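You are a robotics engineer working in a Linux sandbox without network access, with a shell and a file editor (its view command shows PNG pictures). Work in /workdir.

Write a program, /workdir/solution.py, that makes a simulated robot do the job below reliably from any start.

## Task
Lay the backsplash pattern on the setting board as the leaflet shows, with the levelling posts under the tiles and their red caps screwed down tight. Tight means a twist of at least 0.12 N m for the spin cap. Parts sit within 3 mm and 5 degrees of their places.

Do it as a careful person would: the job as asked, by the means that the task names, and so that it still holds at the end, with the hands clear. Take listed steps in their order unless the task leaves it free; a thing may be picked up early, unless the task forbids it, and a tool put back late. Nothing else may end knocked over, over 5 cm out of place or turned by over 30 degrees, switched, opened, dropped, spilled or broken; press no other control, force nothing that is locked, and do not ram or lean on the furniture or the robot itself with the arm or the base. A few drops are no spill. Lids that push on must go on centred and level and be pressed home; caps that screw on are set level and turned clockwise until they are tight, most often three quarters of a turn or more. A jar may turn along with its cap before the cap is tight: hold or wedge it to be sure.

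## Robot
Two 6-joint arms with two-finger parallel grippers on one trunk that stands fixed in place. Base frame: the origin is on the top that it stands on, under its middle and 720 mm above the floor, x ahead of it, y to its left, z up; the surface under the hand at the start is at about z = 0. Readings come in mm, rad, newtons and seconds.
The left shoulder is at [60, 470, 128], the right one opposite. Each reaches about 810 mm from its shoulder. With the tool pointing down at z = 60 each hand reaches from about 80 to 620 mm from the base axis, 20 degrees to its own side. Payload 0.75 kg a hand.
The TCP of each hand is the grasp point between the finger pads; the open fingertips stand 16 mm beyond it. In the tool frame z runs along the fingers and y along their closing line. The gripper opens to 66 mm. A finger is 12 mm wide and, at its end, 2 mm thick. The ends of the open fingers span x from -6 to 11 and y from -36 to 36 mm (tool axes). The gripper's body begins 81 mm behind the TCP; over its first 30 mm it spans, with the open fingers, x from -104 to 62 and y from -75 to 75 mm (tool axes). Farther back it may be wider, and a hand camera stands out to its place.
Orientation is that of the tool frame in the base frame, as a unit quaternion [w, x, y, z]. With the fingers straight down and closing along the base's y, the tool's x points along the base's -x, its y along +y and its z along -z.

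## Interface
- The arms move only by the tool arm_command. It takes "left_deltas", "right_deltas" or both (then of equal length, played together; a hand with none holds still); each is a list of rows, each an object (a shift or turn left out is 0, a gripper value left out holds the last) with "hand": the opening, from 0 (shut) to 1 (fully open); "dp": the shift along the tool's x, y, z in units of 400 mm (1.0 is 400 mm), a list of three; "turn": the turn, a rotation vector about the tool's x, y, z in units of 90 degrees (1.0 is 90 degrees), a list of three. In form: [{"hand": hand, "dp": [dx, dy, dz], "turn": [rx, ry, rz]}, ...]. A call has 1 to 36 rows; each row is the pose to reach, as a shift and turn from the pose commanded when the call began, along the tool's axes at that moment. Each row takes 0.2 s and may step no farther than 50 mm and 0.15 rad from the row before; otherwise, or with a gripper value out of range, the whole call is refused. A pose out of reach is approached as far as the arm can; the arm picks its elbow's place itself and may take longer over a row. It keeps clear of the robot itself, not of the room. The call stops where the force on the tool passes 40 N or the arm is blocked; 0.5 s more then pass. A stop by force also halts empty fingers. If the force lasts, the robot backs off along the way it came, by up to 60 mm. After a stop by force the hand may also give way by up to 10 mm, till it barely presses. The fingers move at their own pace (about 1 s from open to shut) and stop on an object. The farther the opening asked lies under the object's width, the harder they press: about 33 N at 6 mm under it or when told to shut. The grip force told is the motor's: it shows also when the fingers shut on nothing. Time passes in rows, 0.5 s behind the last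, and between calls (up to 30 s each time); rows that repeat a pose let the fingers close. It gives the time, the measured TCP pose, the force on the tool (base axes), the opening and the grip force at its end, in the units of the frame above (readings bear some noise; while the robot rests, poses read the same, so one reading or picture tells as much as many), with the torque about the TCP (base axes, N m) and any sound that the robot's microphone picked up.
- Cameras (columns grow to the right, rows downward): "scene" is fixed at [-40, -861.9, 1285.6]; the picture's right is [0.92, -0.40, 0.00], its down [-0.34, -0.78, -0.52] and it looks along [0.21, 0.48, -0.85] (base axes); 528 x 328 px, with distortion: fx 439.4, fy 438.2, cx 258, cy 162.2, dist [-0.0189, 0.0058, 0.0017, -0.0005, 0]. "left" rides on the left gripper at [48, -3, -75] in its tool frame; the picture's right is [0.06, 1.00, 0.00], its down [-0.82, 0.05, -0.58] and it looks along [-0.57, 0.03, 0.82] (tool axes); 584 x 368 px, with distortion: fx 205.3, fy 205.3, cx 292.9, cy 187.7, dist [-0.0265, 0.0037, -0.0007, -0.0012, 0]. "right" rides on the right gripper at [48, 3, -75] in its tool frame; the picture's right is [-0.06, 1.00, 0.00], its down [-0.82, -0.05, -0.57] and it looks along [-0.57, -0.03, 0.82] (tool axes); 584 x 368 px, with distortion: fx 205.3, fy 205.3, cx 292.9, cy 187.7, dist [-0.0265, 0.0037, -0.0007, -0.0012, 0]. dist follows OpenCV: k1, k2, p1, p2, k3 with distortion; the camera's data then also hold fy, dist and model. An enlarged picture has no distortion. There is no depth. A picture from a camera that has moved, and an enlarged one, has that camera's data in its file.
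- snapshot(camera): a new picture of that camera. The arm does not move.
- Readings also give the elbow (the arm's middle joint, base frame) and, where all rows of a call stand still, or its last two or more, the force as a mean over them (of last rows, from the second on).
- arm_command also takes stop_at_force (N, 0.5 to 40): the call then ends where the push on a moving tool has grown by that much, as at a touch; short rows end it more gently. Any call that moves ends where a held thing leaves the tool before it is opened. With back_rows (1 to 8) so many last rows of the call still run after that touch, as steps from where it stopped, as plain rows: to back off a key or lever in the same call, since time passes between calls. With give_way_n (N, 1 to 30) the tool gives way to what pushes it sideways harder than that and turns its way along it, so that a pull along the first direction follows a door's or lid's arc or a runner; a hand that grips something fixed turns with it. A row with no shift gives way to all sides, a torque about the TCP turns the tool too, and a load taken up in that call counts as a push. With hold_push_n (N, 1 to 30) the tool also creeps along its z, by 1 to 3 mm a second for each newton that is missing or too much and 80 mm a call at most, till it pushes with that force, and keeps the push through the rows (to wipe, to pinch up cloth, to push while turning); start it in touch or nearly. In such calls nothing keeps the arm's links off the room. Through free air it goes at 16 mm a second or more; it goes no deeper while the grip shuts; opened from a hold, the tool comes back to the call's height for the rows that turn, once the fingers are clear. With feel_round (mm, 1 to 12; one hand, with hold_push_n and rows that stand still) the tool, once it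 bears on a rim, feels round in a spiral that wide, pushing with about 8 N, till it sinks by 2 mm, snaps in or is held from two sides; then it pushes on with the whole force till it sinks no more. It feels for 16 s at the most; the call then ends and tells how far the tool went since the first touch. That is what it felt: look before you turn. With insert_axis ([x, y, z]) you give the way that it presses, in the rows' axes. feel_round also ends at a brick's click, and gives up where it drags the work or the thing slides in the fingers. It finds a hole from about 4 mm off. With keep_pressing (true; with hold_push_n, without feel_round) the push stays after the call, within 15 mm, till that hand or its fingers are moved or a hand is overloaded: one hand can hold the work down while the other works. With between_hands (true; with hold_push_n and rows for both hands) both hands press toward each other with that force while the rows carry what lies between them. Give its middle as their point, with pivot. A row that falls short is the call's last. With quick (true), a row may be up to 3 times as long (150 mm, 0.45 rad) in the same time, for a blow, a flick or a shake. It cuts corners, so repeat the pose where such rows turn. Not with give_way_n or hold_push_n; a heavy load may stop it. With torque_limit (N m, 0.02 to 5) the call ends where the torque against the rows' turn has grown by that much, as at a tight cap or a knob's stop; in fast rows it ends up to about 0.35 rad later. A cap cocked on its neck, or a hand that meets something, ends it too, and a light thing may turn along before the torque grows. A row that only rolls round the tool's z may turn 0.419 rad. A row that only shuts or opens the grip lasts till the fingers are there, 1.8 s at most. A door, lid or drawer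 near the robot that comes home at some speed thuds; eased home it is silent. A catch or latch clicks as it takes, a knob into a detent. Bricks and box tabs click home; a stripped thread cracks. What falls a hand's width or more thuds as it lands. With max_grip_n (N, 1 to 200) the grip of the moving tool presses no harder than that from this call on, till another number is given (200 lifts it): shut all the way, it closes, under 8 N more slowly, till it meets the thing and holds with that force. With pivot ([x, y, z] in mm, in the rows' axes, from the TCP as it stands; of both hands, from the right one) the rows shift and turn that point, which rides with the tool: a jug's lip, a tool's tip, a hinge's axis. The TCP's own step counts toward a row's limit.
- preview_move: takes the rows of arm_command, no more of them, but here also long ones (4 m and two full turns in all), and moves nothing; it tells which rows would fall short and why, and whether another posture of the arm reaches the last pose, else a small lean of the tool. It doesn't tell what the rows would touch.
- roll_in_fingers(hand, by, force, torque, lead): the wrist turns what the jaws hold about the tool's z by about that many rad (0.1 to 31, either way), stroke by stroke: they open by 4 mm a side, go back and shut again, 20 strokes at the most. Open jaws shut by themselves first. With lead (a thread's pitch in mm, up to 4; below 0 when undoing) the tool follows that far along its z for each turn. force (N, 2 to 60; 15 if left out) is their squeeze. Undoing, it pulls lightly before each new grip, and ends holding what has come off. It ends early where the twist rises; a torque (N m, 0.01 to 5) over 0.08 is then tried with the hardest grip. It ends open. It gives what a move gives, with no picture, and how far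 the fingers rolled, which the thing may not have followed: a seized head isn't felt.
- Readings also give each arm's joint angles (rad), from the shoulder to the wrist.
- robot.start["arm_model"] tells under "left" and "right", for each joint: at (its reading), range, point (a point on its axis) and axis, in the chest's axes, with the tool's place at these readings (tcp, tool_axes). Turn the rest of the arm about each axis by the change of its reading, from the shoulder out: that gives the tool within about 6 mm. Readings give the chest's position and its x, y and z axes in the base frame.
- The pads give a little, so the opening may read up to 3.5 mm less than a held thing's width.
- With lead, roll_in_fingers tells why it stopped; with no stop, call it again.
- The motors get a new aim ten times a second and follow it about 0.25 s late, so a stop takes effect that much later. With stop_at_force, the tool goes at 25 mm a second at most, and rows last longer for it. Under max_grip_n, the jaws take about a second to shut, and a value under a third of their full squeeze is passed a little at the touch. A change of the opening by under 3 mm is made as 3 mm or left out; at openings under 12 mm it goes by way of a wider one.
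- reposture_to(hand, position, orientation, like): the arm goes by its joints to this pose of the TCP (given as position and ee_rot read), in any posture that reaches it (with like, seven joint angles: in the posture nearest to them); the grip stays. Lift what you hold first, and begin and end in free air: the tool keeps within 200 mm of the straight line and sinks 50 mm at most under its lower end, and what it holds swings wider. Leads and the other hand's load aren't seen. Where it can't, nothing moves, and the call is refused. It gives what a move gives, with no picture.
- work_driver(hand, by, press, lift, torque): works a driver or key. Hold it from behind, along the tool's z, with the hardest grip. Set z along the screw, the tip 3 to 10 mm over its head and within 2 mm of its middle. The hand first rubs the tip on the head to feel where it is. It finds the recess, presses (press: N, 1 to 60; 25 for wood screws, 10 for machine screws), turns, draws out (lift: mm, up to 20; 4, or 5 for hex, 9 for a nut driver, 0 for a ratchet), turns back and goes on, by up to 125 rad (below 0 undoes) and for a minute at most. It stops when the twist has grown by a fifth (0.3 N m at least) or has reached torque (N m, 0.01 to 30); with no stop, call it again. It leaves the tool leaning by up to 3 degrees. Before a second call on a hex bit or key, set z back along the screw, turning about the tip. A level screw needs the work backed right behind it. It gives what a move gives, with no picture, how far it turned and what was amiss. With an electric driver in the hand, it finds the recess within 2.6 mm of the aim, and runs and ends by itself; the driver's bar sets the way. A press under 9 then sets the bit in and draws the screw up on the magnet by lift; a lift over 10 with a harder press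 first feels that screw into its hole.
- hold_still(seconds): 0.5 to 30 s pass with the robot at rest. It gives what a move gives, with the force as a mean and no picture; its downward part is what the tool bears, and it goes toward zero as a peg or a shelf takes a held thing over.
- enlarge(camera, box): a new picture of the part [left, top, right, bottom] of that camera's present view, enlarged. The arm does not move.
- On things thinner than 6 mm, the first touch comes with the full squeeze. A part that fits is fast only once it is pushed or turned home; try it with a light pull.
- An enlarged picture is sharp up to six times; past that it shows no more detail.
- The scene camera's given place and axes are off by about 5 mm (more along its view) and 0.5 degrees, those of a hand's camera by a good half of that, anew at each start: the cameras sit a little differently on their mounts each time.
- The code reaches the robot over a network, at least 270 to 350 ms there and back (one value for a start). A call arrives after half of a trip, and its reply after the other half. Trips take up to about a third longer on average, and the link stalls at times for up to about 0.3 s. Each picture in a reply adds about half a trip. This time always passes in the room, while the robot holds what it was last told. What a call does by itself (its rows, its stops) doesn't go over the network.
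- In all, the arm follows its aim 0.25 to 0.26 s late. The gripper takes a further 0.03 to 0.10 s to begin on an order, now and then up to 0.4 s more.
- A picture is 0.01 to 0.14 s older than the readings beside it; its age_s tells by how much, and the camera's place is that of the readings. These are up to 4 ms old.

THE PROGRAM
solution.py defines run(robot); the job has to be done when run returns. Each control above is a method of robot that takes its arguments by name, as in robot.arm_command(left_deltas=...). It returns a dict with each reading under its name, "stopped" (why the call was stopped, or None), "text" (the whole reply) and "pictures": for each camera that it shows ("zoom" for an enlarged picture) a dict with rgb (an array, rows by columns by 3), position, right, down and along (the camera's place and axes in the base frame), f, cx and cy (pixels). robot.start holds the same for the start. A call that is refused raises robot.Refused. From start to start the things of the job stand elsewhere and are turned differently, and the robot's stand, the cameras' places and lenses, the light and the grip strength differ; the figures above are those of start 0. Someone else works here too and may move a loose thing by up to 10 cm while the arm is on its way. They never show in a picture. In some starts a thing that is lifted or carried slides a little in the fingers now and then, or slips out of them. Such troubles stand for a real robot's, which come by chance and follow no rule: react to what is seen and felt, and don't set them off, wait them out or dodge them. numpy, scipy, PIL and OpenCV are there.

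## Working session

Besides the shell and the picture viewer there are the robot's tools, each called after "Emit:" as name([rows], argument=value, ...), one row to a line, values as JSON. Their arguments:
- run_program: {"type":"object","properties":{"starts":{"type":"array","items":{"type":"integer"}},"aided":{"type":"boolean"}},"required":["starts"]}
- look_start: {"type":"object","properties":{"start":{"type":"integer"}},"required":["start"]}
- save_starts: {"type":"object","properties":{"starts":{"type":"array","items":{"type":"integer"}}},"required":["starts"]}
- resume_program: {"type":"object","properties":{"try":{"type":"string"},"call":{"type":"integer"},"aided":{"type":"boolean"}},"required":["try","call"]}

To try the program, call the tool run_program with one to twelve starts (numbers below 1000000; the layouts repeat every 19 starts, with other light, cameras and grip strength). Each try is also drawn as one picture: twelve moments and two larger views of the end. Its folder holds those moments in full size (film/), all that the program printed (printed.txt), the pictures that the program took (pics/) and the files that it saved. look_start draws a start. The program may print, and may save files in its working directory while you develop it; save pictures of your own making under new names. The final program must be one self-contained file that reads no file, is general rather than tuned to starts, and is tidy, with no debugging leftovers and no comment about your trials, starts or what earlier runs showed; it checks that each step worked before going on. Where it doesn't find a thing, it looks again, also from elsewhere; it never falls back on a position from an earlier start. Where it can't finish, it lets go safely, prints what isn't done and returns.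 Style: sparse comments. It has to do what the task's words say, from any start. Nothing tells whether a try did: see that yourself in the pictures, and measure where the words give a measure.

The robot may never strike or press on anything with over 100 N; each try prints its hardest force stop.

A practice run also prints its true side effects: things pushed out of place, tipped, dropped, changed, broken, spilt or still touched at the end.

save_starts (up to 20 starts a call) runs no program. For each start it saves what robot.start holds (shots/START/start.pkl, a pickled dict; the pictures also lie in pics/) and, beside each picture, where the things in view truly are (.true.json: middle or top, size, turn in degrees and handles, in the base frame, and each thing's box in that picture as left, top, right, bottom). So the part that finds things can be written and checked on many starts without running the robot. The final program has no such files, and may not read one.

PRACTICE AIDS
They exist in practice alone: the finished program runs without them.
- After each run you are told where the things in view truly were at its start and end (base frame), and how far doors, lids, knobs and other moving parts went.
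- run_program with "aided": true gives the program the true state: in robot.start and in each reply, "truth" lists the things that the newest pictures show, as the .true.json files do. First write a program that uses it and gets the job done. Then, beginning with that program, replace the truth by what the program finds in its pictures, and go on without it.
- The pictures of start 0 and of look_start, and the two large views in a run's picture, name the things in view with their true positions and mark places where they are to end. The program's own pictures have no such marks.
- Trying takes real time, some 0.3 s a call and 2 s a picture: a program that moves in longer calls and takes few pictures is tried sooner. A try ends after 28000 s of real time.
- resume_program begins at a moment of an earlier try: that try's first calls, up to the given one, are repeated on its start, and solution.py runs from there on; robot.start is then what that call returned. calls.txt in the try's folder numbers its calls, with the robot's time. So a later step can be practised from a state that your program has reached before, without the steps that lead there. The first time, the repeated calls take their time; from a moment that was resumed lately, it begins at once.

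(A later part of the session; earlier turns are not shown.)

Emit:
run_program(starts=[11,12,16,37,35,40,51,55,44,46,48,53], aided=true)

```text
start 11: the program ran to its end; ended at 1703 s after 783 calls; force stops 0; side effects: none; picture: runs/020_start11/film.png
truly, at the start (base frame, mm): white long tile middle [293.0, 205.0, 6.0], turned 33.0 degrees; green long tile middle [156.0, -221.0, 6.0], turned 165.0 degrees; orange square tile middle [494.0, -29.0, 6.0], turned -167.0 degrees; blue square tile middle [299.0, -394.0, 6.0], turned 90.0 degrees; white long tile middle [523.0, -410.0, 6.0], turned 55.0 degrees; green long tile middle [529.0, 418.0, 6.0], turned 74.0 degrees; green long tile middle [323.0, 529.0, 6.0], turned -92.0 degrees; orange square tile middle [373.0, 348.0, 6.0], turned -3.0 degrees; white long tile middle [200.0, -411.0, 6.0], turned -59.0 degrees; blue pencil trim middle [438.0, 249.0, 10.0], turned -29.0 degrees; blue pencil trim middle [271.0, -252.0, 10.0], turned -69.0 degrees; levelling post middle [526.0, -154.0, 18.0], turned 145.0 degrees; levelling post middle [486.0, 84.0, 18.0], turned 138.0 degrees; levelling post middle [505.0, 171.0, 18.0], turned 51.0 degrees; spin cap middle [413.0, -326.0, 15.0], turned 18.0 degrees; spin cap middle [526.0, -258.0, 15.0], turned -2.0 degrees
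truly, at the end (base frame, mm): white long tile middle [328.0, 26.0, 28.0], turned 90.0 degrees; green long tile middle [328.0, -80.0, 28.0], turned -90.0 degrees; orange square tile middle [276.0, -106.0, 28.0], turned 180.0 degrees; blue square tile middle [329.0, 106.0, 28.0], turned -180.0 degrees; white long tile middle [382.0, -79.0, 28.0], turned 90.0 degrees; green long tile middle [275.0, -26.0, 28.0], turned -90.0 degrees; green long tile middle [382.0, 79.0, 28.0], turned 90.0 degrees; orange square tile middle [382.0, -1.0, 28.0], turned -90.0 degrees; white long tile middle [275.0, 80.0, 28.0], turned -90.0 degrees; blue pencil trim middle [420.0, 66.0, 32.0], turned -90.0 degrees; blue pencil trim middle [420.0, -66.0, 32.0], turned -90.0 degrees; levelling post middle [302.0, -106.0, 37.0], turned 89.0 degrees; levelling post middle [355.0, -53.0, 37.0], turned 90.0 degrees; levelling post middle [302.0, 53.0, 37.0], turned -91.0 degrees; spin cap middle [302.0, -106.0, 49.0], turned 32.0 degrees; spin cap middle [355.0, -53.0, 49.0], turned 37.0 degrees
real 2334

start 12: the program ran to its end; ended at 1842 s after 890 calls; force stops 0; side effects: none; picture: runs/020_start12/film.png
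truly, at the start (base frame, mm): white long tile middle [340.0, 310.0, 6.0], turned -110.0 degrees; green long tile middle [509.0, -327.0, 6.0], turned -86.0 degrees; orange square tile middle [145.0, 147.0, 6.0], turned -3.0 degrees; blue square tile middle [247.0, -299.0, 6.0], turned 52.0 degrees; white long tile middle [158.0, -339.0, 6.0], turned 107.0 degrees; green long tile middle [178.0, 298.0, 6.0], turned -5.0 degrees; green long tile middle [248.0, 427.0, 6.0], turned -105.0 degrees; orange square tile middle [422.0, 556.0, 6.0], turned 55.0 degrees; white long tile middle [356.0, -392.0, 6.0], turned 76.0 degrees; blue pencil trim middle [463.0, 347.0, 10.0], turned 7.0 degrees; blue pencil trim middle [496.0, -168.0, 10.0], turned 65.0 degrees; levelling post middle [468.0, 408.0, 18.0], turned -121.0 degrees; levelling post middle [528.0, 99.0, 18.0], turned 61.0 degrees; levelling post middle [323.0, -88.0, 18.0], turned -76.0 degrees; spin cap middle [410.0, -146.0, 15.0], turned -29.0 degrees; spin cap middle [487.0, 10.0, 15.0], turned -22.0 degrees
truly, at the end (base frame, mm): white long tile middle [382.0, 21.0, 28.0], turned 90.0 degrees; green long tile middle [328.0, 21.0, 28.0], turned -90.0 degrees; orange square tile middle [382.0, 99.0, 28.0], turned 0.0 degrees; white long tile middle [275.0, 180.0, 28.0], turned -90.0 degrees; green long tile middle [381.0, 180.0, 28.0], turned -90.0 degrees; green long tile middle [275.0, 74.0, 28.0], turned -90.0 degrees; orange square tile middle [275.0, -6.0, 28.0], turned 0.0 degrees; white long tile middle [329.0, 126.0, 28.0], turned -90.0 degrees; blue pencil trim middle [420.0, 166.0, 32.0], turned -90.0 degrees; blue pencil trim middle [420.0, 33.0, 32.0], turned 90.0 degrees; levelling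 post middle [355.0, 47.0, 37.0], turned 89.0 degrees; levelling post middle [302.0, -6.0, 37.0], turned -92.0 degrees; spin cap middle [302.0, -6.0, 49.0], turned -13.0 degrees; spin cap middle [355.0, 47.0, 49.0], turned -55.0 degrees; spin cap middle [303.0, 152.0, 49.0], turned 19.0 degrees
real 2533

start 16: the program ran to its end; ended at 1856 s after 869 calls; force stops 0; side effects: none; picture: runs/020_start16/film.png
truly, at the start (base frame, mm): white long tile middle [182.0, 191.0, 6.0], turned -33.0 degrees; green long tile middle [156.0, -122.0, 6.0], turned -32.0 degrees; orange square tile middle [353.0, 492.0, 6.0], turned 143.0 degrees; blue square tile middle [535.0, -414.0, 6.0], turned -19.0 degrees; white long tile middle [390.0, -250.0, 6.0], turned -170.0 degrees; green long tile middle [255.0, 326.0, 6.0], turned 40.0 degrees; green long tile middle [180.0, 14.0, 6.0], turned 72.0 degrees; orange square tile middle [616.0, 266.0, 6.0], turned -136.0 degrees; white long tile middle [140.0, -331.0, 6.0], turned -135.0 degrees; blue pencil trim middle [496.0, 190.0, 10.0], turned -161.0 degrees; blue pencil trim middle [530.0, -291.0, 10.0], turned -104.0 degrees; levelling post middle [379.0, 203.0, 18.0], turned 11.0 degrees; levelling post middle [473.0, -99.0, 18.0], turned 73.0 degrees; levelling post middle [499.0, -164.0, 18.0], turned -39.0 degrees; spin cap middle [392.0, -470.0, 15.0], turned 112.0 degrees; spin cap middle [265.0, -394.0, 15.0], turned 164.0 degrees
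truly, at the end (base frame, mm): white long tile middle [329.0, 27.0, 28.0], turned 90.0 degrees; green long tile middle [329.0, -80.0, 28.0], turned -90.0 degrees; orange square tile middle [382.0, 0.0, 28.0], turned 90.0 degrees; blue square tile middle [329.0, 107.0, 28.0], turned 90.0 degrees; white long tile middle [382.0, -79.0, 28.0], turned -90.0 degrees; green long tile middle [275.0, -26.0, 28.0], turned -90.0 degrees; green long tile middle [382.0, 79.0, 28.0], turned 90.0 degrees; orange square tile middle [275.0, -106.0, 28.0], turned -90.0 degrees; white long tile middle [276.0, 80.0, 28.0], turned 90.0 degrees; blue pencil trim middle [420.0, 66.0, 32.0], turned 90.0 degrees; blue pencil trim middle [420.0, -66.0, 32.0], turned -90.0 degrees; levelling post middle [302.0, 53.0, 37.0], turned -91.0 degrees; levelling post middle [302.0, -106.0, 37.0], turned -91.0 degrees; spin cap middle [355.0, -53.0, 49.0], turned 147.0 degrees; spin cap middle [302.0, -106.0, 49.0], turned -158.0 degrees; spin cap middle [302.0, 53.0, 49.0], turned 61.0 degrees
real 2563

start 37: the program ran to its end; ended at 2012 s after 989 calls; force stops 0; side effects: none; picture: runs/020_start37/film.png
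truly, at the start (base frame, mm): white long tile middle [210.0, 190.0, 6.0], turned -175.0 degrees; green long tile middle [158.0, -163.0, 6.0], turned 133.0 degrees; orange square tile middle [508.0, 401.0, 6.0], turned 39.0 degrees; blue square tile middle [639.0, -274.0, 6.0], turned -115.0 degrees; white long tile middle [144.0, -301.0, 6.0], turned 8.0 degrees; green long tile middle [230.0, 281.0, 6.0], turned 26.0 degrees; green long tile middle [229.0, 434.0, 6.0], turned -56.0 degrees; orange square tile middle [374.0, 303.0, 6.0], turned 153.0 degrees; white long tile middle [385.0, -509.0, 6.0], turned 66.0 degrees; blue pencil trim middle [590.0, 302.0, 10.0], turned -156.0 degrees; blue pencil trim middle [267.0, -347.0, 10.0], turned -117.0 degrees; levelling post middle [329.0, -183.0, 18.0], turned 151.0 degrees; levelling post middle [186.0, 20.0, 18.0], turned 120.0 degrees; spin cap middle [436.0, -236.0, 15.0], turned 90.0 degrees; spin cap middle [363.0, -367.0, 15.0], turned -139.0 degrees; spin cap middle [421.0, 180.0, 15.0], turned -99.0 degrees
truly, at the end (base frame, mm): white long tile middle [275.0, 79.0, 28.0], turned 90.0 degrees; green long tile middle [328.0, -79.0, 28.0], turned 90.0 degrees; orange square tile middle [275.0, -106.0, 28.0], turned -90.0 degrees; blue square tile middle [329.0, 106.0, 28.0], turned -89.0 degrees; white long tile middle [329.0, 27.0, 28.0], turned -90.0 degrees; green long tile middle [382.0, 80.0, 28.0], turned -90.0 degrees; green long tile middle [275.0, -26.0, 28.0], turned 90.0 degrees; orange square tile middle [382.0, 0.0, 28.0], turned 179.0 degrees; white long tile middle [382.0, -79.0, 28.0], turned 90.0 degrees; blue pencil trim middle [420.0, 66.0, 32.0], turned -90.0 degrees; blue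 pencil trim middle [420.0, -66.0, 32.0], turned 90.0 degrees; levelling post middle [302.0, -106.0, 37.0], turned -92.0 degrees; levelling post middle [302.0, 53.0, 37.0], turned 88.0 degrees; spin cap middle [355.0, -53.0, 49.0], turned 104.0 degrees; spin cap middle [302.0, -106.0, 49.0], turned -98.0 degrees; spin cap middle [302.0, 53.0, 49.0], turned -133.0 degrees
real 2743

start 35: the program ran to its end; ended at 1763 s after 856 calls; force stops 0; side effects: none; picture: runs/020_start35/film.png
truly, at the start (base frame, mm): white long tile middle [182.0, 191.0, 6.0], turned -33.0 degrees; green long tile middle [156.0, -122.0, 6.0], turned -32.0 degrees; orange square tile middle [353.0, 492.0, 6.0], turned 143.0 degrees; blue square tile middle [535.0, -414.0, 6.0], turned -19.0 degrees; white long tile middle [390.0, -250.0, 6.0], turned -170.0 degrees; green long tile middle [255.0, 326.0, 6.0], turned 40.0 degrees; green long tile middle [180.0, 14.0, 6.0], turned 72.0 degrees; orange square tile middle [616.0, 266.0, 6.0], turned -136.0 degrees; white long tile middle [140.0, -331.0, 6.0], turned -135.0 degrees; blue pencil trim middle [496.0, 190.0, 10.0], turned -161.0 degrees; blue pencil trim middle [530.0, -291.0, 10.0], turned -104.0 degrees; levelling post middle [379.0, 203.0, 18.0], turned 11.0 degrees; levelling post middle [473.0, -99.0, 18.0], turned 73.0 degrees; levelling post middle [499.0, -164.0, 18.0], turned -39.0 degrees; spin cap middle [392.0, -470.0, 15.0], turned 112.0 degrees; spin cap middle [265.0, -394.0, 15.0], turned 164.0 degrees
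truly, at the end (base frame, mm): white long tile middle [329.0, 26.0, 28.0], turned 90.0 degrees; green long tile middle [328.0, -79.0, 28.0], turned -90.0 degrees; orange square tile middle [382.0, 0.0, 28.0], turned 90.0 degrees; blue square tile middle [329.0, 107.0, 28.0], turned 90.0 degrees; white long tile middle [382.0, -80.0, 28.0], turned -90.0 degrees; green long tile middle [275.0, -26.0, 28.0], turned -90.0 degrees; green long tile middle [382.0, 79.0, 28.0], turned 90.0 degrees; orange square tile middle [275.0, -106.0, 28.0], turned -90.0 degrees; white long tile middle [276.0, 79.0, 28.0], turned 90.0 degrees; blue pencil trim middle [420.0, 66.0, 32.0], turned 90.0 degrees; blue pencil trim middle [420.0, -66.0, 32.0], turned -90.0 degrees; levelling post middle [302.0, 53.0, 37.0], turned -92.0 degrees; levelling post middle [302.0, -106.0, 37.0], turned -92.0 degrees; spin cap middle [355.0, -53.0, 49.0], turned 149.0 degrees; spin cap middle [302.0, -106.0, 49.0], turned -160.0 degrees; spin cap middle [302.0, 53.0, 49.0], turned 62.0 degrees
real 2288

start 40: the program ran to its end; ended at 2131 s after 962 calls; force stops 0; side effects: none; picture: runs/020_start40/film.png
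truly, at the start (base frame, mm): white long tile middle [103.0, 330.0, 6.0], turned 18.0 degrees; green long tile middle [187.0, -350.0, 6.0], turned 159.0 degrees; orange square tile middle [246.0, 139.0, 6.0], turned -101.0 degrees; blue square tile middle [188.0, -175.0, 6.0], turned 20.0 degrees; white long tile middle [523.0, -425.0, 6.0], turned -113.0 degrees; green long tile middle [166.0, 1.0, 6.0], turned -143.0 degrees; green long tile middle [272.0, 375.0, 6.0], turned -107.0 degrees; orange square tile middle [430.0, 326.0, 6.0], turned -80.0 degrees; white long tile middle [282.0, -497.0, 6.0], turned 14.0 degrees; blue pencil trim middle [506.0, 153.0, 10.0], turned -88.0 degrees; blue pencil trim middle [316.0, -379.0, 10.0], turned -74.0 degrees; levelling post middle [440.0, 244.0, 18.0], turned 113.0 degrees; levelling post middle [486.0, -90.0, 18.0], turned 43.0 degrees; levelling post middle [562.0, 228.0, 18.0], turned -103.0 degrees; spin cap middle [270.0, -605.0, 15.0], turned -137.0 degrees; spin cap middle [119.0, -208.0, 15.0], turned -90.0 degrees
truly, at the end (base frame, mm): white long tile middle [275.0, -21.0, 28.0], turned -90.0 degrees; green long tile middle [329.0, -179.0, 28.0], turned 90.0 degrees; orange square tile middle [382.0, -100.0, 28.0], turned -90.0 degrees; blue square tile middle [329.0, 6.0, 28.0], turned 90.0 degrees; white long tile middle [382.0, -179.0, 28.0], turned -90.0 degrees; green long tile middle [382.0, -20.0, 28.0], turned -90.0 degrees; green long tile middle [276.0, -126.0, 28.0], turned -90.0 degrees; orange square tile middle [275.0, -207.0, 28.0], turned 90.0 degrees; white long tile middle [329.0, -74.0, 28.0], turned -90.0 degrees; blue pencil trim middle [420.0, -166.0, 32.0], turned -90.0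 degrees; blue pencil trim middle [420.0, -33.0, 32.0], turned -90.0 degrees; levelling post middle [302.0, -206.0, 37.0], turned 90.0 degrees; levelling post middle [302.0, -47.0, 37.0], turned 90.0 degrees; spin cap middle [302.0, -47.0, 49.0], turned -56.0 degrees; spin cap middle [302.0, -206.0, 49.0], turned -124.0 degrees; spin cap middle [355.0, -153.0, 49.0], turned 65.0 degrees
real 2765

start 51: the program ran to its end; ended at 1848 s after 860 calls; force stops 0; side effects: none; picture: runs/020_start51/film.png
truly, at the start (base frame, mm): white long tile middle [202.0, 282.0, 6.0], turned 108.0 degrees; green long tile middle [289.0, -205.0, 6.0], turned 149.0 degrees; orange square tile middle [486.0, 238.0, 6.0], turned -168.0 degrees; blue square tile middle [203.0, -494.0, 6.0], turned 9.0 degrees; white long tile middle [341.0, -367.0, 6.0], turned -97.0 degrees; green long tile middle [302.0, 535.0, 6.0], turned -121.0 degrees; green long tile middle [313.0, 206.0, 6.0], turned -76.0 degrees; orange square tile middle [342.0, 353.0, 6.0], turned 119.0 degrees; white long tile middle [120.0, -287.0, 6.0], turned -103.0 degrees; blue pencil trim middle [487.0, 76.0, 10.0], turned -70.0 degrees; blue pencil trim middle [420.0, -295.0, 10.0], turned -106.0 degrees; levelling post middle [409.0, 274.0, 18.0], turned 36.0 degrees; levelling post middle [436.0, -196.0, 18.0], turned -1.0 degrees; levelling post middle [412.0, 202.0, 18.0], turned -134.0 degrees; spin cap middle [517.0, -44.0, 15.0], turned 22.0 degrees; spin cap middle [592.0, -263.0, 15.0], turned -55.0 degrees
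truly, at the end (base frame, mm): white long tile middle [329.0, 26.0, 28.0], turned -90.0 degrees; green long tile middle [328.0, -79.0, 28.0], turned -90.0 degrees; orange square tile middle [382.0, -1.0, 28.0], turned 180.0 degrees; blue square tile middle [329.0, 106.0, 28.0], turned -90.0 degrees; white long tile middle [382.0, -79.0, 28.0], turned -90.0 degrees; green long tile middle [275.0, -26.0, 28.0], turned 90.0 degrees; green long tile middle [382.0, 80.0, 28.0], turned -90.0 degrees; orange square tile middle [275.0, -106.0, 28.0], turned 0.0 degrees; white long tile middle [275.0, 79.0, 28.0], turned 90.0 degrees; blue pencil trim middle [420.0, 66.0, 32.0], turned 90.0 degrees; blue pencil trim middle [420.0, -66.0, 32.0], turned -90.0 degrees; levelling post middle [302.0, 53.0, 37.0], turned -92.0 degrees; levelling post middle [355.0, -53.0, 37.0], turned -92.0 degrees; spin cap middle [355.0, -53.0, 49.0], turned 13.0 degrees; spin cap middle [301.0, -106.0, 49.0], turned -98.0 degrees; spin cap middle [302.0, 53.0, 49.0], turned -129.0 degrees
real 2424

start 55: the program ran to its end; ended at 1781 s after 837 calls; force stops 0; side effects: none; picture: runs/020_start55/film.png
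truly, at the start (base frame, mm): white long tile middle [580.0, 214.0, 6.0], turned 131.0 degrees; green long tile middle [177.0, -309.0, 6.0], turned -134.0 degrees; orange square tile middle [165.0, -27.0, 6.0], turned 12.0 degrees; blue square tile middle [390.0, -306.0, 6.0], turned 127.0 degrees; white long tile middle [331.0, -415.0, 6.0], turned 6.0 degrees; green long tile middle [315.0, 106.0, 6.0], turned -103.0 degrees; green long tile middle [150.0, 329.0, 6.0], turned 61.0 degrees; orange square tile middle [356.0, 242.0, 6.0], turned -59.0 degrees; white long tile middle [358.0, -547.0, 6.0], turned -92.0 degrees; blue pencil trim middle [487.0, 65.0, 10.0], turned -81.0 degrees; blue pencil trim middle [585.0, -373.0, 10.0], turned 0.0 degrees; levelling post middle [508.0, -249.0, 18.0], turned -164.0 degrees; levelling post middle [290.0, -327.0, 18.0], turned 102.0 degrees; levelling post middle [485.0, -169.0, 18.0], turned 123.0 degrees; spin cap middle [448.0, -419.0, 15.0], turned -2.0 degrees; spin cap middle [519.0, -482.0, 15.0], turned 141.0 degrees
truly, at the end (base frame, mm): white long tile middle [275.0, -20.0, 28.0], turned -90.0 degrees; green long tile middle [382.0, -20.0, 28.0], turned -90.0 degrees; orange square tile middle [382.0, -100.0, 28.0], turned 0.0 degrees; blue square tile middle [329.0, 6.0, 28.0], turned -179.0 degrees; white long tile middle [382.0, -179.0, 28.0], turned 90.0 degrees; green long tile middle [328.0, -179.0, 28.0], turned -90.0 degrees; green long tile middle [276.0, -126.0, 28.0], turned -90.0 degrees; orange square tile middle [275.0, -206.0, 28.0], turned 180.0 degrees; white long tile middle [329.0, -74.0, 28.0], turned 90.0 degrees; blue pencil trim middle [420.0, -166.0, 32.0], turned -90.0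 degrees; blue pencil trim middle [420.0, -33.0, 32.0], turned 90.0 degrees; levelling post middle [355.0, -152.0, 37.0], turned -90.0 degrees; levelling post middle [302.0, -206.0, 37.0], turned 90.0 degrees; spin cap middle [302.0, -206.0, 49.0], turned 35.0 degrees; spin cap middle [302.0, -47.0, 49.0], turned -159.0 degrees; spin cap middle [355.0, -152.0, 49.0], turned -82.0 degrees
real 2347

start 44: the program ran to its end; ended at 1800 s after 892 calls; force stops 0; side effects: none; picture: runs/020_start44/film.png
truly, at the start (base frame, mm): white long tile middle [246.0, 215.0, 6.0], turned 153.0 degrees; green long tile middle [500.0, -417.0, 6.0], turned 93.0 degrees; orange square tile middle [501.0, 219.0, 6.0], turned -132.0 degrees; blue square tile middle [314.0, -246.0, 6.0], turned 169.0 degrees; white long tile middle [191.0, -284.0, 6.0], turned 29.0 degrees; green long tile middle [349.0, 335.0, 6.0], turned -10.0 degrees; green long tile middle [407.0, 443.0, 6.0], turned 6.0 degrees; orange square tile middle [520.0, 91.0, 6.0], turned 51.0 degrees; white long tile middle [336.0, -519.0, 6.0], turned 169.0 degrees; blue pencil trim middle [562.0, 343.0, 10.0], turned -137.0 degrees; blue pencil trim middle [506.0, -148.0, 10.0], turned 103.0 degrees; levelling post middle [487.0, -17.0, 18.0], turned -21.0 degrees; levelling post middle [411.0, -215.0, 18.0], turned -77.0 degrees; levelling post middle [399.0, -302.0, 18.0], turned 109.0 degrees; spin cap middle [134.0, -75.0, 15.0], turned 110.0 degrees; spin cap middle [300.0, -344.0, 15.0], turned 79.0 degrees
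truly, at the end (base frame, mm): white long tile middle [275.0, 79.0, 28.0], turned 89.0 degrees; green long tile middle [328.0, -80.0, 28.0], turned 90.0 degrees; orange square tile middle [382.0, 0.0, 28.0], turned 90.0 degrees; blue square tile middle [329.0, 106.0, 28.0], turned -180.0 degrees; white long tile middle [329.0, 26.0, 28.0], turned 90.0 degrees; green long tile middle [275.0, -27.0, 28.0], turned -90.0 degrees; green long tile middle [382.0, 79.0, 28.0], turned -90.0 degrees; orange square tile middle [275.0, -106.0, 28.0], turned 0.0 degrees; white long tile middle [382.0, -79.0, 28.0], turned -90.0 degrees; blue pencil trim middle [420.0, 66.0, 32.0], turned 90.0 degrees; blue pencil trim middle [420.0, -66.0, 32.0], turned 90.0 degrees; spin cap middle [302.0, 53.0, 49.0], turned 122.0 degrees; spin cap middle [302.0, -106.0, 49.0], turned 118.0 degrees; spin cap middle [355.0, -53.0, 49.0], turned 176.0 degrees
real 2482

start 46: the program ran to its end; ended at 1708 s after 823 calls; force stops 0; side effects: none; picture: runs/020_start46/film.png
truly, at the start (base frame, mm): white long tile middle [352.0, 313.0, 6.0], turned -93.0 degrees; green long tile middle [437.0, -211.0, 6.0], turned -86.0 degrees; orange square tile middle [208.0, 207.0, 6.0], turned -163.0 degrees; blue square tile middle [522.0, -416.0, 6.0], turned 132.0 degrees; white long tile middle [535.0, -251.0, 6.0], turned 12.0 degrees; green long tile middle [457.0, 190.0, 6.0], turned 18.0 degrees; green long tile middle [379.0, 492.0, 6.0], turned 162.0 degrees; orange square tile middle [490.0, 100.0, 6.0], turned -160.0 degrees; white long tile middle [210.0, -267.0, 6.0], turned -28.0 degrees; blue pencil trim middle [547.0, 336.0, 10.0], turned 92.0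 degrees; blue pencil trim middle [228.0, -175.0, 10.0], turned 177.0 degrees; levelling post middle [156.0, 20.0, 18.0], turned 178.0 degrees; levelling post middle [370.0, -227.0, 18.0], turned -30.0 degrees; levelling post middle [205.0, 78.0, 18.0], turned 95.0 degrees; spin cap middle [207.0, -370.0, 15.0], turned 6.0 degrees; spin cap middle [380.0, -380.0, 15.0], turned -112.0 degrees
truly, at the end (base frame, mm): white long tile middle [329.0, 26.0, 28.0], turned 90.0 degrees; green long tile middle [328.0, -79.0, 28.0], turned -90.0 degrees; orange square tile middle [382.0, -1.0, 28.0], turned -180.0 degrees; blue square tile middle [329.0, 107.0, 28.0], turned -180.0 degrees; white long tile middle [275.0, 80.0, 28.0], turned 90.0 degrees; green long tile middle [275.0, -26.0, 28.0], turned 90.0 degrees; green long tile middle [382.0, 79.0, 28.0], turned 90.0 degrees; orange square tile middle [275.0, -106.0, 28.0], turned -179.0 degrees; white long tile middle [382.0, -79.0, 28.0], turned 89.0 degrees; blue pencil trim middle [420.0, 66.0, 32.0], turned 90.0 degrees; blue pencil trim middle [420.0, -66.0, 32.0], turned -90.0 degrees; levelling post middle [355.0, -53.0, 37.0], turned -92.0 degrees; levelling post middle [302.0, 53.0, 37.0], turned 88.0 degrees; spin cap middle [302.0, -106.0, 49.0], turned 15.0 degrees; spin cap middle [355.0, -53.0, 49.0], turned -99.0 degrees; spin cap middle [302.0, 53.0, 49.0], turned -142.0 degrees
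real 2383

start 48: the program ran to its end; ended at 1806 s after 824 calls; force stops 0; side effects: none; picture: runs/020_start48/film.png
truly, at the start (base frame, mm): white long tile middle [178.0, 309.0, 6.0], turned -69.0 degrees; green long tile middle [356.0, -93.0, 6.0], turned -170.0 degrees; orange square tile middle [502.0, 168.0, 6.0], turned -173.0 degrees; blue square tile middle [211.0, -254.0, 6.0], turned -45.0 degrees; white long tile middle [453.0, -392.0, 6.0], turned -175.0 degrees; green long tile middle [303.0, 372.0, 6.0], turned -175.0 degrees; green long tile middle [232.0, 490.0, 6.0], turned 106.0 degrees; orange square tile middle [476.0, 455.0, 6.0], turned -160.0 degrees; white long tile middle [329.0, -247.0, 6.0], turned 178.0 degrees; blue pencil trim middle [440.0, 287.0, 10.0], turned -48.0 degrees; blue pencil trim middle [183.0, -127.0, 10.0], turned -11.0 degrees; levelling post middle [517.0, -67.0, 18.0], turned 36.0 degrees; levelling post middle [355.0, -178.0, 18.0], turned -126.0 degrees; levelling post middle [539.0, -155.0, 18.0], turned 58.0 degrees; spin cap middle [549.0, -238.0, 15.0], turned 46.0 degrees; spin cap middle [361.0, -364.0, 15.0], turned 84.0 degrees
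truly, at the end (base frame, mm): white long tile middle [382.0, 21.0, 28.0], turned 90.0 degrees; green long tile middle [328.0, 20.0, 28.0], turned 90.0 degrees; orange square tile middle [275.0, -6.0, 28.0], turned -90.0 degrees; blue square tile middle [329.0, 205.0, 28.0], turned 90.0 degrees; white long tile middle [329.0, 126.0, 28.0], turned 91.0 degrees; green long tile middle [381.0, 179.0, 28.0], turned 90.0 degrees; green long tile middle [276.0, 74.0, 28.0], turned -90.0 degrees; orange square tile middle [382.0, 100.0, 28.0], turned 90.0 degrees; white long tile middle [275.0, 180.0, 28.0], turned -90.0 degrees; blue pencil trim middle [420.0, 166.0, 32.0], turned -90.0 degrees; blue pencil trim middle [420.0, 33.0, 32.0], turned 90.0 degrees; levelling post middle [302.0, 153.0, 37.0], turned -92.0 degrees; levelling post middle [302.0, -6.0, 37.0], turned -90.0 degrees; spin cap middle [355.0, 46.0, 49.0], turned 151.0 degrees; spin cap middle [302.0, -6.0, 49.0], turned 121.0 degrees; spin cap middle [302.0, 153.0, 49.0], turned 14.0 degrees
real 2480

start 53: the program ran to its end; ended at 1753 s after 877 calls; force stops 0; side effects: none; picture: runs/020_start53/film.png
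truly, at the start (base frame, mm): white long tile middle [104.0, 120.0, 6.0], turned 5.0 degrees; green long tile middle [352.0, -212.0, 6.0], turned -51.0 degrees; orange square tile middle [184.0, 204.0, 6.0], turned 84.0 degrees; blue square tile middle [352.0, -469.0, 6.0], turned -96.0 degrees; white long tile middle [205.0, -293.0, 6.0], turned 89.0 degrees; green long tile middle [378.0, 417.0, 6.0], turned 149.0 degrees; green long tile middle [190.0, 336.0, 6.0], turned 66.0 degrees; orange square tile middle [274.0, 196.0, 6.0], turned -10.0 degrees; white long tile middle [472.0, -439.0, 6.0], turned -112.0 degrees; blue pencil trim middle [489.0, 276.0, 10.0], turned -34.0 degrees; blue pencil trim middle [144.0, -151.0, 10.0], turned 154.0 degrees; levelling post middle [478.0, 87.0, 18.0], turned 130.0 degrees; levelling post middle [482.0, -36.0, 18.0], turned -93.0 degrees; levelling post middle [533.0, -44.0, 18.0], turned 50.0 degrees; spin cap middle [585.0, -330.0, 15.0], turned 145.0 degrees; spin cap middle [265.0, -370.0, 15.0], turned -1.0 degrees
truly, at the end (base frame, mm): white long tile middle [275.0, 79.0, 28.0], turned -90.0 degrees; green long tile middle [328.0, -79.0, 28.0], turned -90.0 degrees; orange square tile middle [382.0, 0.0, 28.0], turned 89.0 degrees; blue square tile middle [329.0, 106.0, 28.0], turned 1.0 degrees; white long tile middle [382.0, -79.0, 28.0], turned 90.0 degrees; green long tile middle [382.0, 79.0, 28.0], turned 90.0 degrees; green long tile middle [275.0, -26.0, 28.0], turned -90.0 degrees; orange square tile middle [275.0, -107.0, 28.0], turned -90.0 degrees; white long tile middle [328.0, 26.0, 28.0], turned -90.0 degrees; blue pencil trim middle [420.0, 66.0, 32.0], turned -90.0 degrees; blue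 pencil trim middle [420.0, -66.0, 32.0], turned 90.0 degrees; levelling post middle [302.0, 53.0, 37.0], turned 89.0 degrees; levelling post middle [302.0, -106.0, 37.0], turned -90.0 degrees; levelling post middle [356.0, -52.0, 37.0], turned 90.0 degrees; spin cap middle [356.0, -52.0, 49.0], turned 159.0 degrees; spin cap middle [302.0, -106.0, 49.0], turned 37.0 degrees
real 2411
```

```bash
cd /workdir; python3 dev/odd.py 020 2>&1 | cut -c1-200 | head -220
```

```text
===== 11 layout 11
[6 call 247] 512 orange [375 344] left [ 1.  0. 20.] lean 0.12 0 14 7.0 8 0.4 to [380  -4] True
 search 9 2 share 0.70 [ 0.18 -0.23 0.78 0.01 0.38 0.34] z 22.8
[11 call 417] 856 white [ 194 -413] right [-49.   0.  20.] lean 0.60 0 14 7.0 8 11.6 to [134  12] False
[14 call 532] 1090 cap [177 163] left [ 0.  0. 32.] lean 0.00 0 14 7.0 8 0.0 to [301  49] True
 cap down [ 0.2 1.93 -9.19 0.52 0.1 0.37]
picks 19 end 16 call 689
===== 12 layout 12
[2 call 136] 261 post [524 103] left [ 3. -0. 22.] lean 0.00 0.15 19 7.0 8 7.6 to [182  84] False
[3 call 187] 354 trim [458 351] left [-17.   0.  20.] lean 0.00 0 14 7.0 8 0.0 to [415 169] True
 tile miss [-1.5 0.21 0.79]
[4 call 214] 405 trim [ 494 -163] right [-21.   0.  21.] lean 0.24 0 14 7.0 8 1.2 to [417  37] True
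 inspect share 0.00 [-0.1 0.16 -0. 0. 0. -2.48]
stock [ 494.76 -163.77] 13 [('tr', 573, -204, 0.66), ('gr', 
[4 call 214] 430 trim [ 573 -204] right [-21.   0.  21.] lean 0.24 0 14 7.0 8 1.2 to [417  37] True
 search 9 2 share 0.82 [ 2.85 0.57 2.29 -0.07 -2.12 -0.04] z 24.3
 sits False
[8 call 373] 755 blue [132   0] left [ 3.  0. 20.] lean 0.00 0 14 7.0 8 0.0 to [324 208] True
 in hand share 0.97 [ 1.36 0.02 -3.43 -0. -0.11 0.04] 46.9
 tile miss [-0.21 1.32 0.9 ]
[11 call 522] 999 white [ 159 -338] right [-23.   0.  20.] lean 0.24 0 14 7.0 8 2.9 to [134  12] False
 SLIP [ 164.56 -334. 21.88] [ -4.08 -4.33 -12. ] ['stopped in row 5 (right hand): the held thing left the tool; the commanded pose is now the measured one']
 search 55 3 share 0.96 [-0.86 -2.06 0.04 -0.19 0.15 0.18] z 0.0 long tile ['0.735/0.96']
[14 call 646] 1253 cap [504 174] left [ 0.  0. 32.] lean 0.00 0 14 7.0 8 0.0 to [298 155] True
 gripped 23.4
[15 call 715] 1433 cap [ 409 -142] right [ 0.  0. 32.] lean 0.00 0 14 7.0 8 0.0 to [300  -3] True
 gripped 23.4
[16 call 787] 1604 cap [484  14] left [-4.  0. 33.] lean 0.24 0 14 7.0 8 2.2 to [446 324] False
 gripped 23.1
 in hand share 0.78 [-0.6 0. -2.6 -0.02 0.44 0. ] 23.1
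[16 call 787] 1659 cap [445 322] left [ 0.  0. 32.] lean 0.00 0 14 7.0 8 0.0 to [352  49] True
 gripped 23.1
picks 25 end 16 call 787
===== 16 layout 16
calibrated right 7 [-0. 0. 0.39 4.68 -2.8 -1.16] [335.98 11.08 18.36]
[0 call 74] 150 post [371 208] left [ 3.  0. 20.] lean 0.00 0 14 7.0 8 0.1 to [296  57] True
 in hand share 0.84 [ 0.88 0.04 -7.08 -0.04 0.56 -0. ] 2.4
 post down [ 0.97 0.99 -2.16 -0.25 -0.15 0.03]
[1 call 119] 238 post [ 495 -157] right [ 3.  0. 20.] lean 0.00 0 14 7.0 8 0.3 to [ 297 -101] True
 post miss 5 [-0.72 -0.36 -0.53]
[13 call 551] 1089 orange [605 272] left [ 6.  0. 19.] lean -0.24 0 14 7.0 8 1.8 to [134  24] False
 in hand share 0.97 [ 0.02 0.33 -6.28 -0.03 -0.55 0.01] 46.8
[14 call 617] 1222 cap [445 358] left [ 0.  0. 32.] lean 0.00 0 14 7.0 8 0.0 to [296  57] True
 cap down [-2.06 2.4 -9.38 0.57 0.34 -0.04]
[16 call 784] 1648 cap [ 390 -464] right [ 0.  0. 32.] lean 0.00 0 14 7.0 8 0.0 to [349 -47] True
 gripped 23.1
picks 19 end 16 call 784
===== 35 layout 16
calibrated right 7 [-0. 0.03 0.04 4.54 -2.49 -1.73] [336.36 11.05 20.14]
[7 call 310] 596 white [ 387 -245] right [-5.  0. 20.] lean 0.00 0 14 7.0 8 0.0 to [377 -74] True
 tile miss [ 0.64 -1.21 0.07]
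[8 call 346] 664 blue [ 533 -407] right [ 3.  0. 20.] lean 0.00 0 14 7.0 8 0.0 to [134 -12] False
 inspect share 0.69 [ 0.61 -1.1 -0.09 0. -0. 0.91]
[16 call 776] 1574 cap [ 391 -464] right [ 0.  0. 32.] lean 0.00 0 14 7.0 8 0.0 to [350 -47] True
 gripped 23.2
 cap down [-0.61 -0.81 -8.15 -0.59 0.22 -0.09]
picks 19 end 16 call 776
===== 37 layout 18
[2 call 143] 280 post [468  14] left [-1.  0. 21.] lean 0.24 0 8 4.0 2 4.6 to [354 -47] True
 in hand share 0.69 [-0.15 0.02 1.61 -0.03 -5.93 0.03] 2.9
 in hand share 0.63 [ 1.1 0.03 0.05 -0.04 -0.4 0.04] 2.9
 post miss 5 [-2.01 -0.77 -3.49]
 post down [-4.6 -0.54 -6.09 0.56 0.63 -0.31]
 post down [-0.12 1.5 -5.94 0.66 0.38 0.22]
 post down [ 0.72 2.34 -3.05 0.59 0.06 0.44]
[4 call 247] 466 trim [ 269 -342] right [-17.   0.  20.] lean 0.00 0 14 7.0 8 0.0 to [418 -60] True
 tile miss [-1.58 -0.18 0.23]
 search 9 2 share 0.77 [ 0.15 -2.69 1.19 -15.27 -0.3 -0.16] z 23.2
 sits False
[4 call 247] 526 trim [421 -60] right [-17.   0.  23.] lean 0.00 0 8 4.0 0 7.7 to [418 -60] True
 tile down [-1.57 -0.4 -2.42 -0.13 0.27 0.2 ]
 in hand share 0.63 [ 0.08 -0.13 0.16 0.03 -0.25 -0.03] 17.4
 search 9 2 share 0.83 [ 0.48 -2.21 1.26 -15.09 -0.39 -0.05] z 23.3
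 sits False
[4 call 247] 602 trim [420 -59] right [-17.  -6.  22.] lean 0.00 0 14 1.5 0 7.3 to [418 -60] True
[6 call 389] 732 orange [370 307] left [ 3.  0. 20.] lean 0.00 0 14 7.0 8 0.0 to [379   5] True
 search 9 2 share 0.71 [-0.23 -0.43 1.06 -0.09 4.6 0.07] z 23.1
 sits False
[6 call 389] 801 orange [379   5] right [ 1. -6. 22.] lean 0.12 0 14 1.5 0 7.2 to [379   5] True
 gripped 50.6
 in hand share 0.97 [ 1.29 -0.11 -3.14 -0.07 -0.38 0.01] 47.2
[7 call 467] 878 white [ 390 -503] right [-5.  0. 20.] lean 0.00 0 14 7.0 8 0.1 to [380 -74] True
 gripped 0.0
[7 call 467] 899 white [ 390 -502] right [-5.  0. 20.] lean 0.00 0 14 7.0 8 0.3 to [380 -74] True
 inspect share 0.02 [-0.26 0.27 -0. -0. -0. -0.65]
stock [ 390. -502.87] 10 [('gr', 223, 436, 0.77), ('gr', 1
[8 call 519] 989 blue [ 640 -265] right [ 8.  0. 19.] lean -0.36 0 14 7.0 8 2.6 to [325 110] True
 in hand share 0.95 [ 0.36 0.24 -2.78 -0.03 -0.34 0.05] 47.2
 tile miss [ 0.51 -1.83 -5.1 ]
[15 call 844] 1643 cap [ 366 -361] right [ 0.  0. 32.] lean 0.00 0 14 7.0 8 0.0 to [ 301 -101] True
 gripped 23.4
picks 23 end 16 call 913
===== 40 layout 2
[1 call 111] 230 post [440 243] left [ 3.  0. 20.] lean 0.00 0 14 7.0 8 0.0 to [122  60] False
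 in hand share 0.80 [ 0.36 -0.01 1.41 0.04 -3.2 0.01] 2.7
[2 call 174] 359 post [562 226] left [ 3.  0. 20.] lean 0.00 0 14 7.0 8 0.5 to [122  60] False
 pick miss [-0.87 0.55 -2.27]
[2 call 174] 412 post [121  59] right [ 3.  0. 20.] lean 0.00 0 14 7.0 8 0.0 to [ 354 -153] True
 inspect share 0.00 [ 0.21 -0.11 -0. 0. 0. 90.08]
stock [121.3 59.3] 15 [('po', 69, 74, 0.75), ('tr', 315, -3
[7 call 393] 826 white [ 281 -496] right [-5.  0. 20.] lean 0.00 0 14 7.0 8 0.0 to [ 381 -179] True
 pick miss [-1.25 0.5 -2.5 ]
 gripped 61.9
[8 call 433] 905 blue [ 187 -175] right [ 3.  0. 20.] lean 0.00 0 14 7.0 8 0.1 to [328   5] True
 in hand share 0.97 [ 0.41 0. -7.35 -0.04 -0.92 0.04] 46.9
[10 call 494] 1029 green [ 186 -348] right [-2.  0. 19.] lean -0.24 0 14 7.0 8 4.5 to [ 328 -179] True
 tile miss [1.35 1.3 0.78]
[11 call 528] 1094 white [104 329] left [-49.  -2.  23.] lean 0.60 0.12 9 4.0 0 29.1 to [386 240] False
[11 call 528] 1106 white [102 328] left [-49.  -2.  23.] lean 0.60 0.12 9 4.0 0 26.8 to [386 240] False
 in hand share 0.61 [-0.52 -0.48 -0.8 -0.02 -0.5 -0.02] 47.5
[11 call 528] 1144 white [386 239] left [-5.  0. 20.] lean 0.00 0 14 7.0 8 0.0 to [275 -20] True
 inspect share 0.96 [ 0.27 2.36 -0.2 -0. 0.02 -0.4 ]
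[13 call 635] 1310 orange [429 324] left [ 3.  0. 20.] lean 0.00 0 14 7.0 8 0.0 to [134 -12] False
 SLIP [429.52 324.62 48.53] [ -1.53 0.64 -39.73] ['stopped in row 6 (left hand): the held thing left the tool; the commanded pose is now the measured one']
 search 55 3 share 0.88 [-2.57 1.74 -0.2 -0.04 -0.11 3.92] z -0.2 square tile ['0.567/0.88']
[14 call 704] 1464 cap [ 268 -604] right [ 0.  0. 32.] lean 0.00 0 14 7.0 8 0.0 to [301 -47] True
 gripped 23.2
[15 call 777] 1652 cap [ 118 -207] right [ 0.  0. 32.] lean 0.00 0 14 7.0 8 0.0 to [ 301 -206] True
 gripped 23.0
[16 call 853] 1907 cap [193  58] right [ 0.  0. 32.] lean 0.00 0 14 7.0 8 0.0 to [ 354 -153] True
 gripped 23.9
picks 28 end 16 call 853
===== 44 layout 6
[0 call 74] 140 post [ 412 -216] right [ 1.  0. 21.] lean 0.12 0 14 7.0 8 0.5 to [303  52] True
 post down [-0.1 0.04 -2.44 0.17 0.16 -0.19]
 post down [-0.69 -0.67 -3.74 -0.22 0.11 0.19]
[1 call 141] 257 post [ 400 -303] right [ 3.  0. 20.] lean 0.00 0 14 7.0 8 0.2 to [ 302 -106] True
 post down [-1.44 -0.33 -2.31 -0.23 0.53 -0.1 ]
 post down [-1.1 -0.42 -2.12 -0.25 0.52 0.04]
[2 call 196] 345 post [487 -17] left [-3.  0. 22.] lean 0.36 0 14 7.0 8 3.1 to [356 -53] True
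 post miss 5 [0.83 0.46 1.38]
[3 call 237] 419 trim [563 341] left [-17.   0.  20.] lean 0.00 0 14 7.0 8 0.1 to [420  65] True
 tile miss [-0.03 1.38 -0.57]
[4 call 271] 482 trim [ 506 -149] right [-17.   0.  20.] lean 0.00 0 14 7.0 8 0.1 to [420 -67] True
 tile miss [-0.03 -1.69 -0.92]
[6 call 331] 598 orange [502 217] left [ 3.  0. 20.] lean 0.00 0 14 7.0 8 0.1 to [382  -1] True
 tile miss [ 1.21 -0.67 4.24]
[10 call 497] 901 green [ 499 -418] right [-3.  0. 19.] lean -0.12 0 14 7.0 8 0.6 to [329 -80] True
 inspect share 0.70 [ 0.39 -0.28 -0.07 0. 0. 0.12]
[13 call 593] 1077 orange [521  89] left [-16.   0.  20.] lean 0.12 0 14 7.0 8 1.8 to [ 276 -106] True
 in hand share 1.00 [ 2.69 0.11 -2.68 0. -1.42 -0.05] 46.9
[14 call 630] 1144 cap [135 -76] left [ 0.  0. 32.] lean 0.00 0 14 7.0 8 0.0 to [303  52] True
 gripped 23.2
[15 call 708] 1335 cap [ 300 -345] right [ 0.  0. 32.] lean 0.00 0 14 7.0 8 0.0 to [ 302 -106] True
 gripped 24.1
 cap down [-2.61 -1.47 -8.97 -0.37 0.42 -0.01]
[16 call 788] 1582 cap [110  73] right [ 0.  0. 32.] lean 0.00 0 14 7.0 8 0.0 to [356 -53] True
 pick miss [0.95 0.97 1.94]
picks 19 end 16 call 788
===== 46 layout 8
[1 call 106] 209 post [ 369 -234] right [ 3.  0. 20.] lean 0.00 0 14 7.0 8 0.1 to [ 303 -112] True
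 post miss 5 [-0.86 -0.92 -0.8 ]
 post down [-3.07 -0.65 -2.89 -0.26 0.46 -0.29]
[8 call 339] 649 blue [ 517 -426] right [ 3.  0. 20.] lean 0.00 0 14 7.0 8 0.0 to [134  12] False
 inspect share 0.71 [ 0.42 0.32 -0.08 -0. 0. -0.23]
[11 call 453] 873 white [ 533 -261] right [-3.  0. 19.] lean -0.12 0 14 7.0 8 1.8 to [279  73] True
 tile miss [1.31 2.07 2.96]
[14 call 577] 1122 cap [289 203] left [ 0.  0. 32.] lean 0.00 0 14 7.0 8 0.0 to [305  46] True
 gripped 23.0
 cap down [-0.81 1.78 -8.39 0.47 0.44 0.1 ]
 cap down [-1.21 1.25 -8.28 0.47 0.43 -0.39]
[15 call 658] 1312 cap [ 203 -374] right [ 0.  0. 32.] lean 0.00 0 14 7.0 8 0.0 to [ 303 -112] True
 gripped 23.0
picks 19 end 16 call 734
===== 48 layout 10
[1 call 125] 260 post [ 542 -157] right [ 3.  0. 20.] lean 0.00 0 14 7.0 8 1.5 to [305  -7] True
 pick miss [-0.59 -0.54 -2.33]
 post miss 5 [ 1.2 -0.22 1.05]
[2 call 169] 342 post [519 -69] right [-1.  0. 21.] lean 0.24 0 14 7.0 8 1.2 to [358  45] True
 inspect share 0.63 [2.7 0.37 0.05 0. 0. 1.13]
[6 call 268] 556 orange [481 452] left [ 3.  0. 20.] lean 0.00 0 14 7.0 8 0.0 to [385  98] True
 in hand share 0.99 [ 0.23 0.08 -3.98 0. -0.51 -0.01] 47.0
[7 call 292] 604 white [182 307] left [-5.  0. 20.] lean 0.00 0 14 7.0 8 0.0 to [385  18] True
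 in hand share 0.86 [-0.44 -0.06 -4.21 0.02 2.86 0.08] 47.4
[9 call 371] 768 white [ 455 -393] right [-5.  0. 20.] lean 0.00 0 14 7.0 8 0.0 to [134 -12] False
 inspect share 0.69 [ 0.46 0.7 -0.18 -0. 0. -0.05]
[11 call 459] 989 white [133 -11] left [-5.  0. 20.] lean 0.00 0 14 7.0 8 0.0 to [279 177] True
 tile down [-0.04 -0.16 -2.69 0.06 -0.04 0.31]
 tile down [-0.48 0.76 -2.55 0.08 0.49 -0.4 ]
 tile down [ 0.51 0.48 -2.84 0.12 -0.14 0.32]
[12 call 526] 1080 green [236 488] left [-5.  0. 20.] lean 0.00 0 14 7.0 8 8.0 to [279  71] True
[14 call 581] 1190 cap [323 560] left [ 0.  0. 32.] lean 0.00 0 14 7.0 8 0.0 to [305 151] True
 gripped 22.9
[15 call 654] 1379 cap [ 364 -365] right [ 0.  0. 32.] lean 0.00 0 14 7.0 8 0.0 to [305  -7] True
 gripped 23.3
[16 call 728] 1562 cap [ 551 -240] right [ 0.  0. 32.] lean 0.00 0 14 7.0 8 0.0 to [110 -72] False
 gripped 22.9
 in hand share 0.75 [ 0.94 0.29 -3.19 -0.05 0.8 0. ] 22.9
[16 call 728] 1604 cap [110 -71] left [ 0.  0. 32.] lean 0.00 0 14 7.0 8 0.0 to [358  45] True
 gripped 22.9
picks 22 end 16 call 728
===== 51 layout 13
[1 call 106] 223 post [ 446 -190] right [ 3.  0. 20.] lean 0.00 0 14 7.0 8 0.0 to [ 310 -101] True
 post down [-1.37 -0.6 -3.19 -0.33 0.28 -0.11]
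 post miss 5 [-1.24 -0.71 -0.04]
 post down [-1.94 -0.24 -2.96 -0.1 0.37 -0. ]
[3 call 209] 406 trim [493  81] left [-17.   0.  20.] lean 0.00 0 14 7.0 2 1.7 to [426  71] True
 pick miss [-1.05 1.32 -3.08]
 gripped 32.1
[11 call 468] 936 white [ 131 -284] right [-3.  0. 19.] lean -0.12 0 14 7.0 8 0.4 to [282  83] True
 pick miss [ 0.6 -1.21 -2.24]
 in hand share 0.61 [-0.99 0.04 0.39 0. -0.96 0.02] 47.1
[12 call 510] 1014 green [303 537] left [-5.  0. 20.] lean 0.00 0 14 7.0 8 0.0 to [283 -22] True
 tile miss [-0.85 1.92 -1.65]
[14 call 606] 1212 cap [564 316] left [ 0.  0. 32.] lean 0.00 0 14 7.0 8 0.0 to [309  57] True
 cap down [-1.94 2.91 -8.13 0.87 0.42 -0.12]
[15 call 687] 1415 cap [ 600 -256] right [ 0.  0. 32.] lean 0.00 0 14 7.0 8 4.1 to [ 310 -101] True
 gripped 23.1
 in hand share 0.79 [ 3.97 0.16 -2.36 -0.06 0.19 -0. ] 23.1
[16 call 763] 1606 cap [524 -37] right [-4.  0. 33.] lean 0.24 0 14 7.0 8 2.2 to [ 362 -180] False
 gripped 23.1
[16 call 763] 1656 cap [ 360 -179] right [ 0.  0. 32.] lean 0.00 0 14 7.0 8 0.0 to [363 -48] True
 gripped 23.1
picks 20 end 16 call 763
===== 53 layout 15
[0 call 74] 141 post [477  90] left [ 1.  0. 21.] lean 0.12 0 14 7.0 8 0.4 to [301  56] True
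 inspect share 0.11 [ 1.79 1.13 -0.01 -0. -0. 0.3 ]
stock [477.3 90.97] 17 [('po', 482, -31, 0.79), ('po', 530
[1 call 122] 247 post [482 -31] right [-1.  0. 21.] lean 0.24 0 14 7.0 8 1.8 to [ 302 -102] True
 post miss 5 [-1.08 -1.41 -2.45]
```

```bash
cd /workdir && ls runs/020_start44 runs/020_start44/film | head -50; cat runs/020_start44/printed.txt | head; tail -5 runs/020_start44/calls.txt | cut -c1-200
```

```text
runs/020_start44:
calls.txt
film
film.png
log.pkl
out.txt
pics
printed.txt
solution.py
state0.pkl
state1.pkl
state10.pkl
state11.pkl
state12.pkl
state13.pkl
state14.pkl
state15.pkl
state16.pkl
state2.pkl
state3.pkl
state4.pkl
state5.pkl
state6.pkl
state7.pkl
state8.pkl
state9.pkl

runs/020_start44/film:
00_0s.png
01_49s.png
02_110s.png
03_186s.png
04_295s.png
05_450s.png
06_615s.png
07_799s.png
08_984s.png
09_1215s.png
10_1501s.png
11_1800s.png
real 2482
888 1786.2 s arm_command
889 1786.4 s enlarge
890 1792.5 s arm_command
891 1792.8 s enlarge
892 1799.4 s arm_command
```

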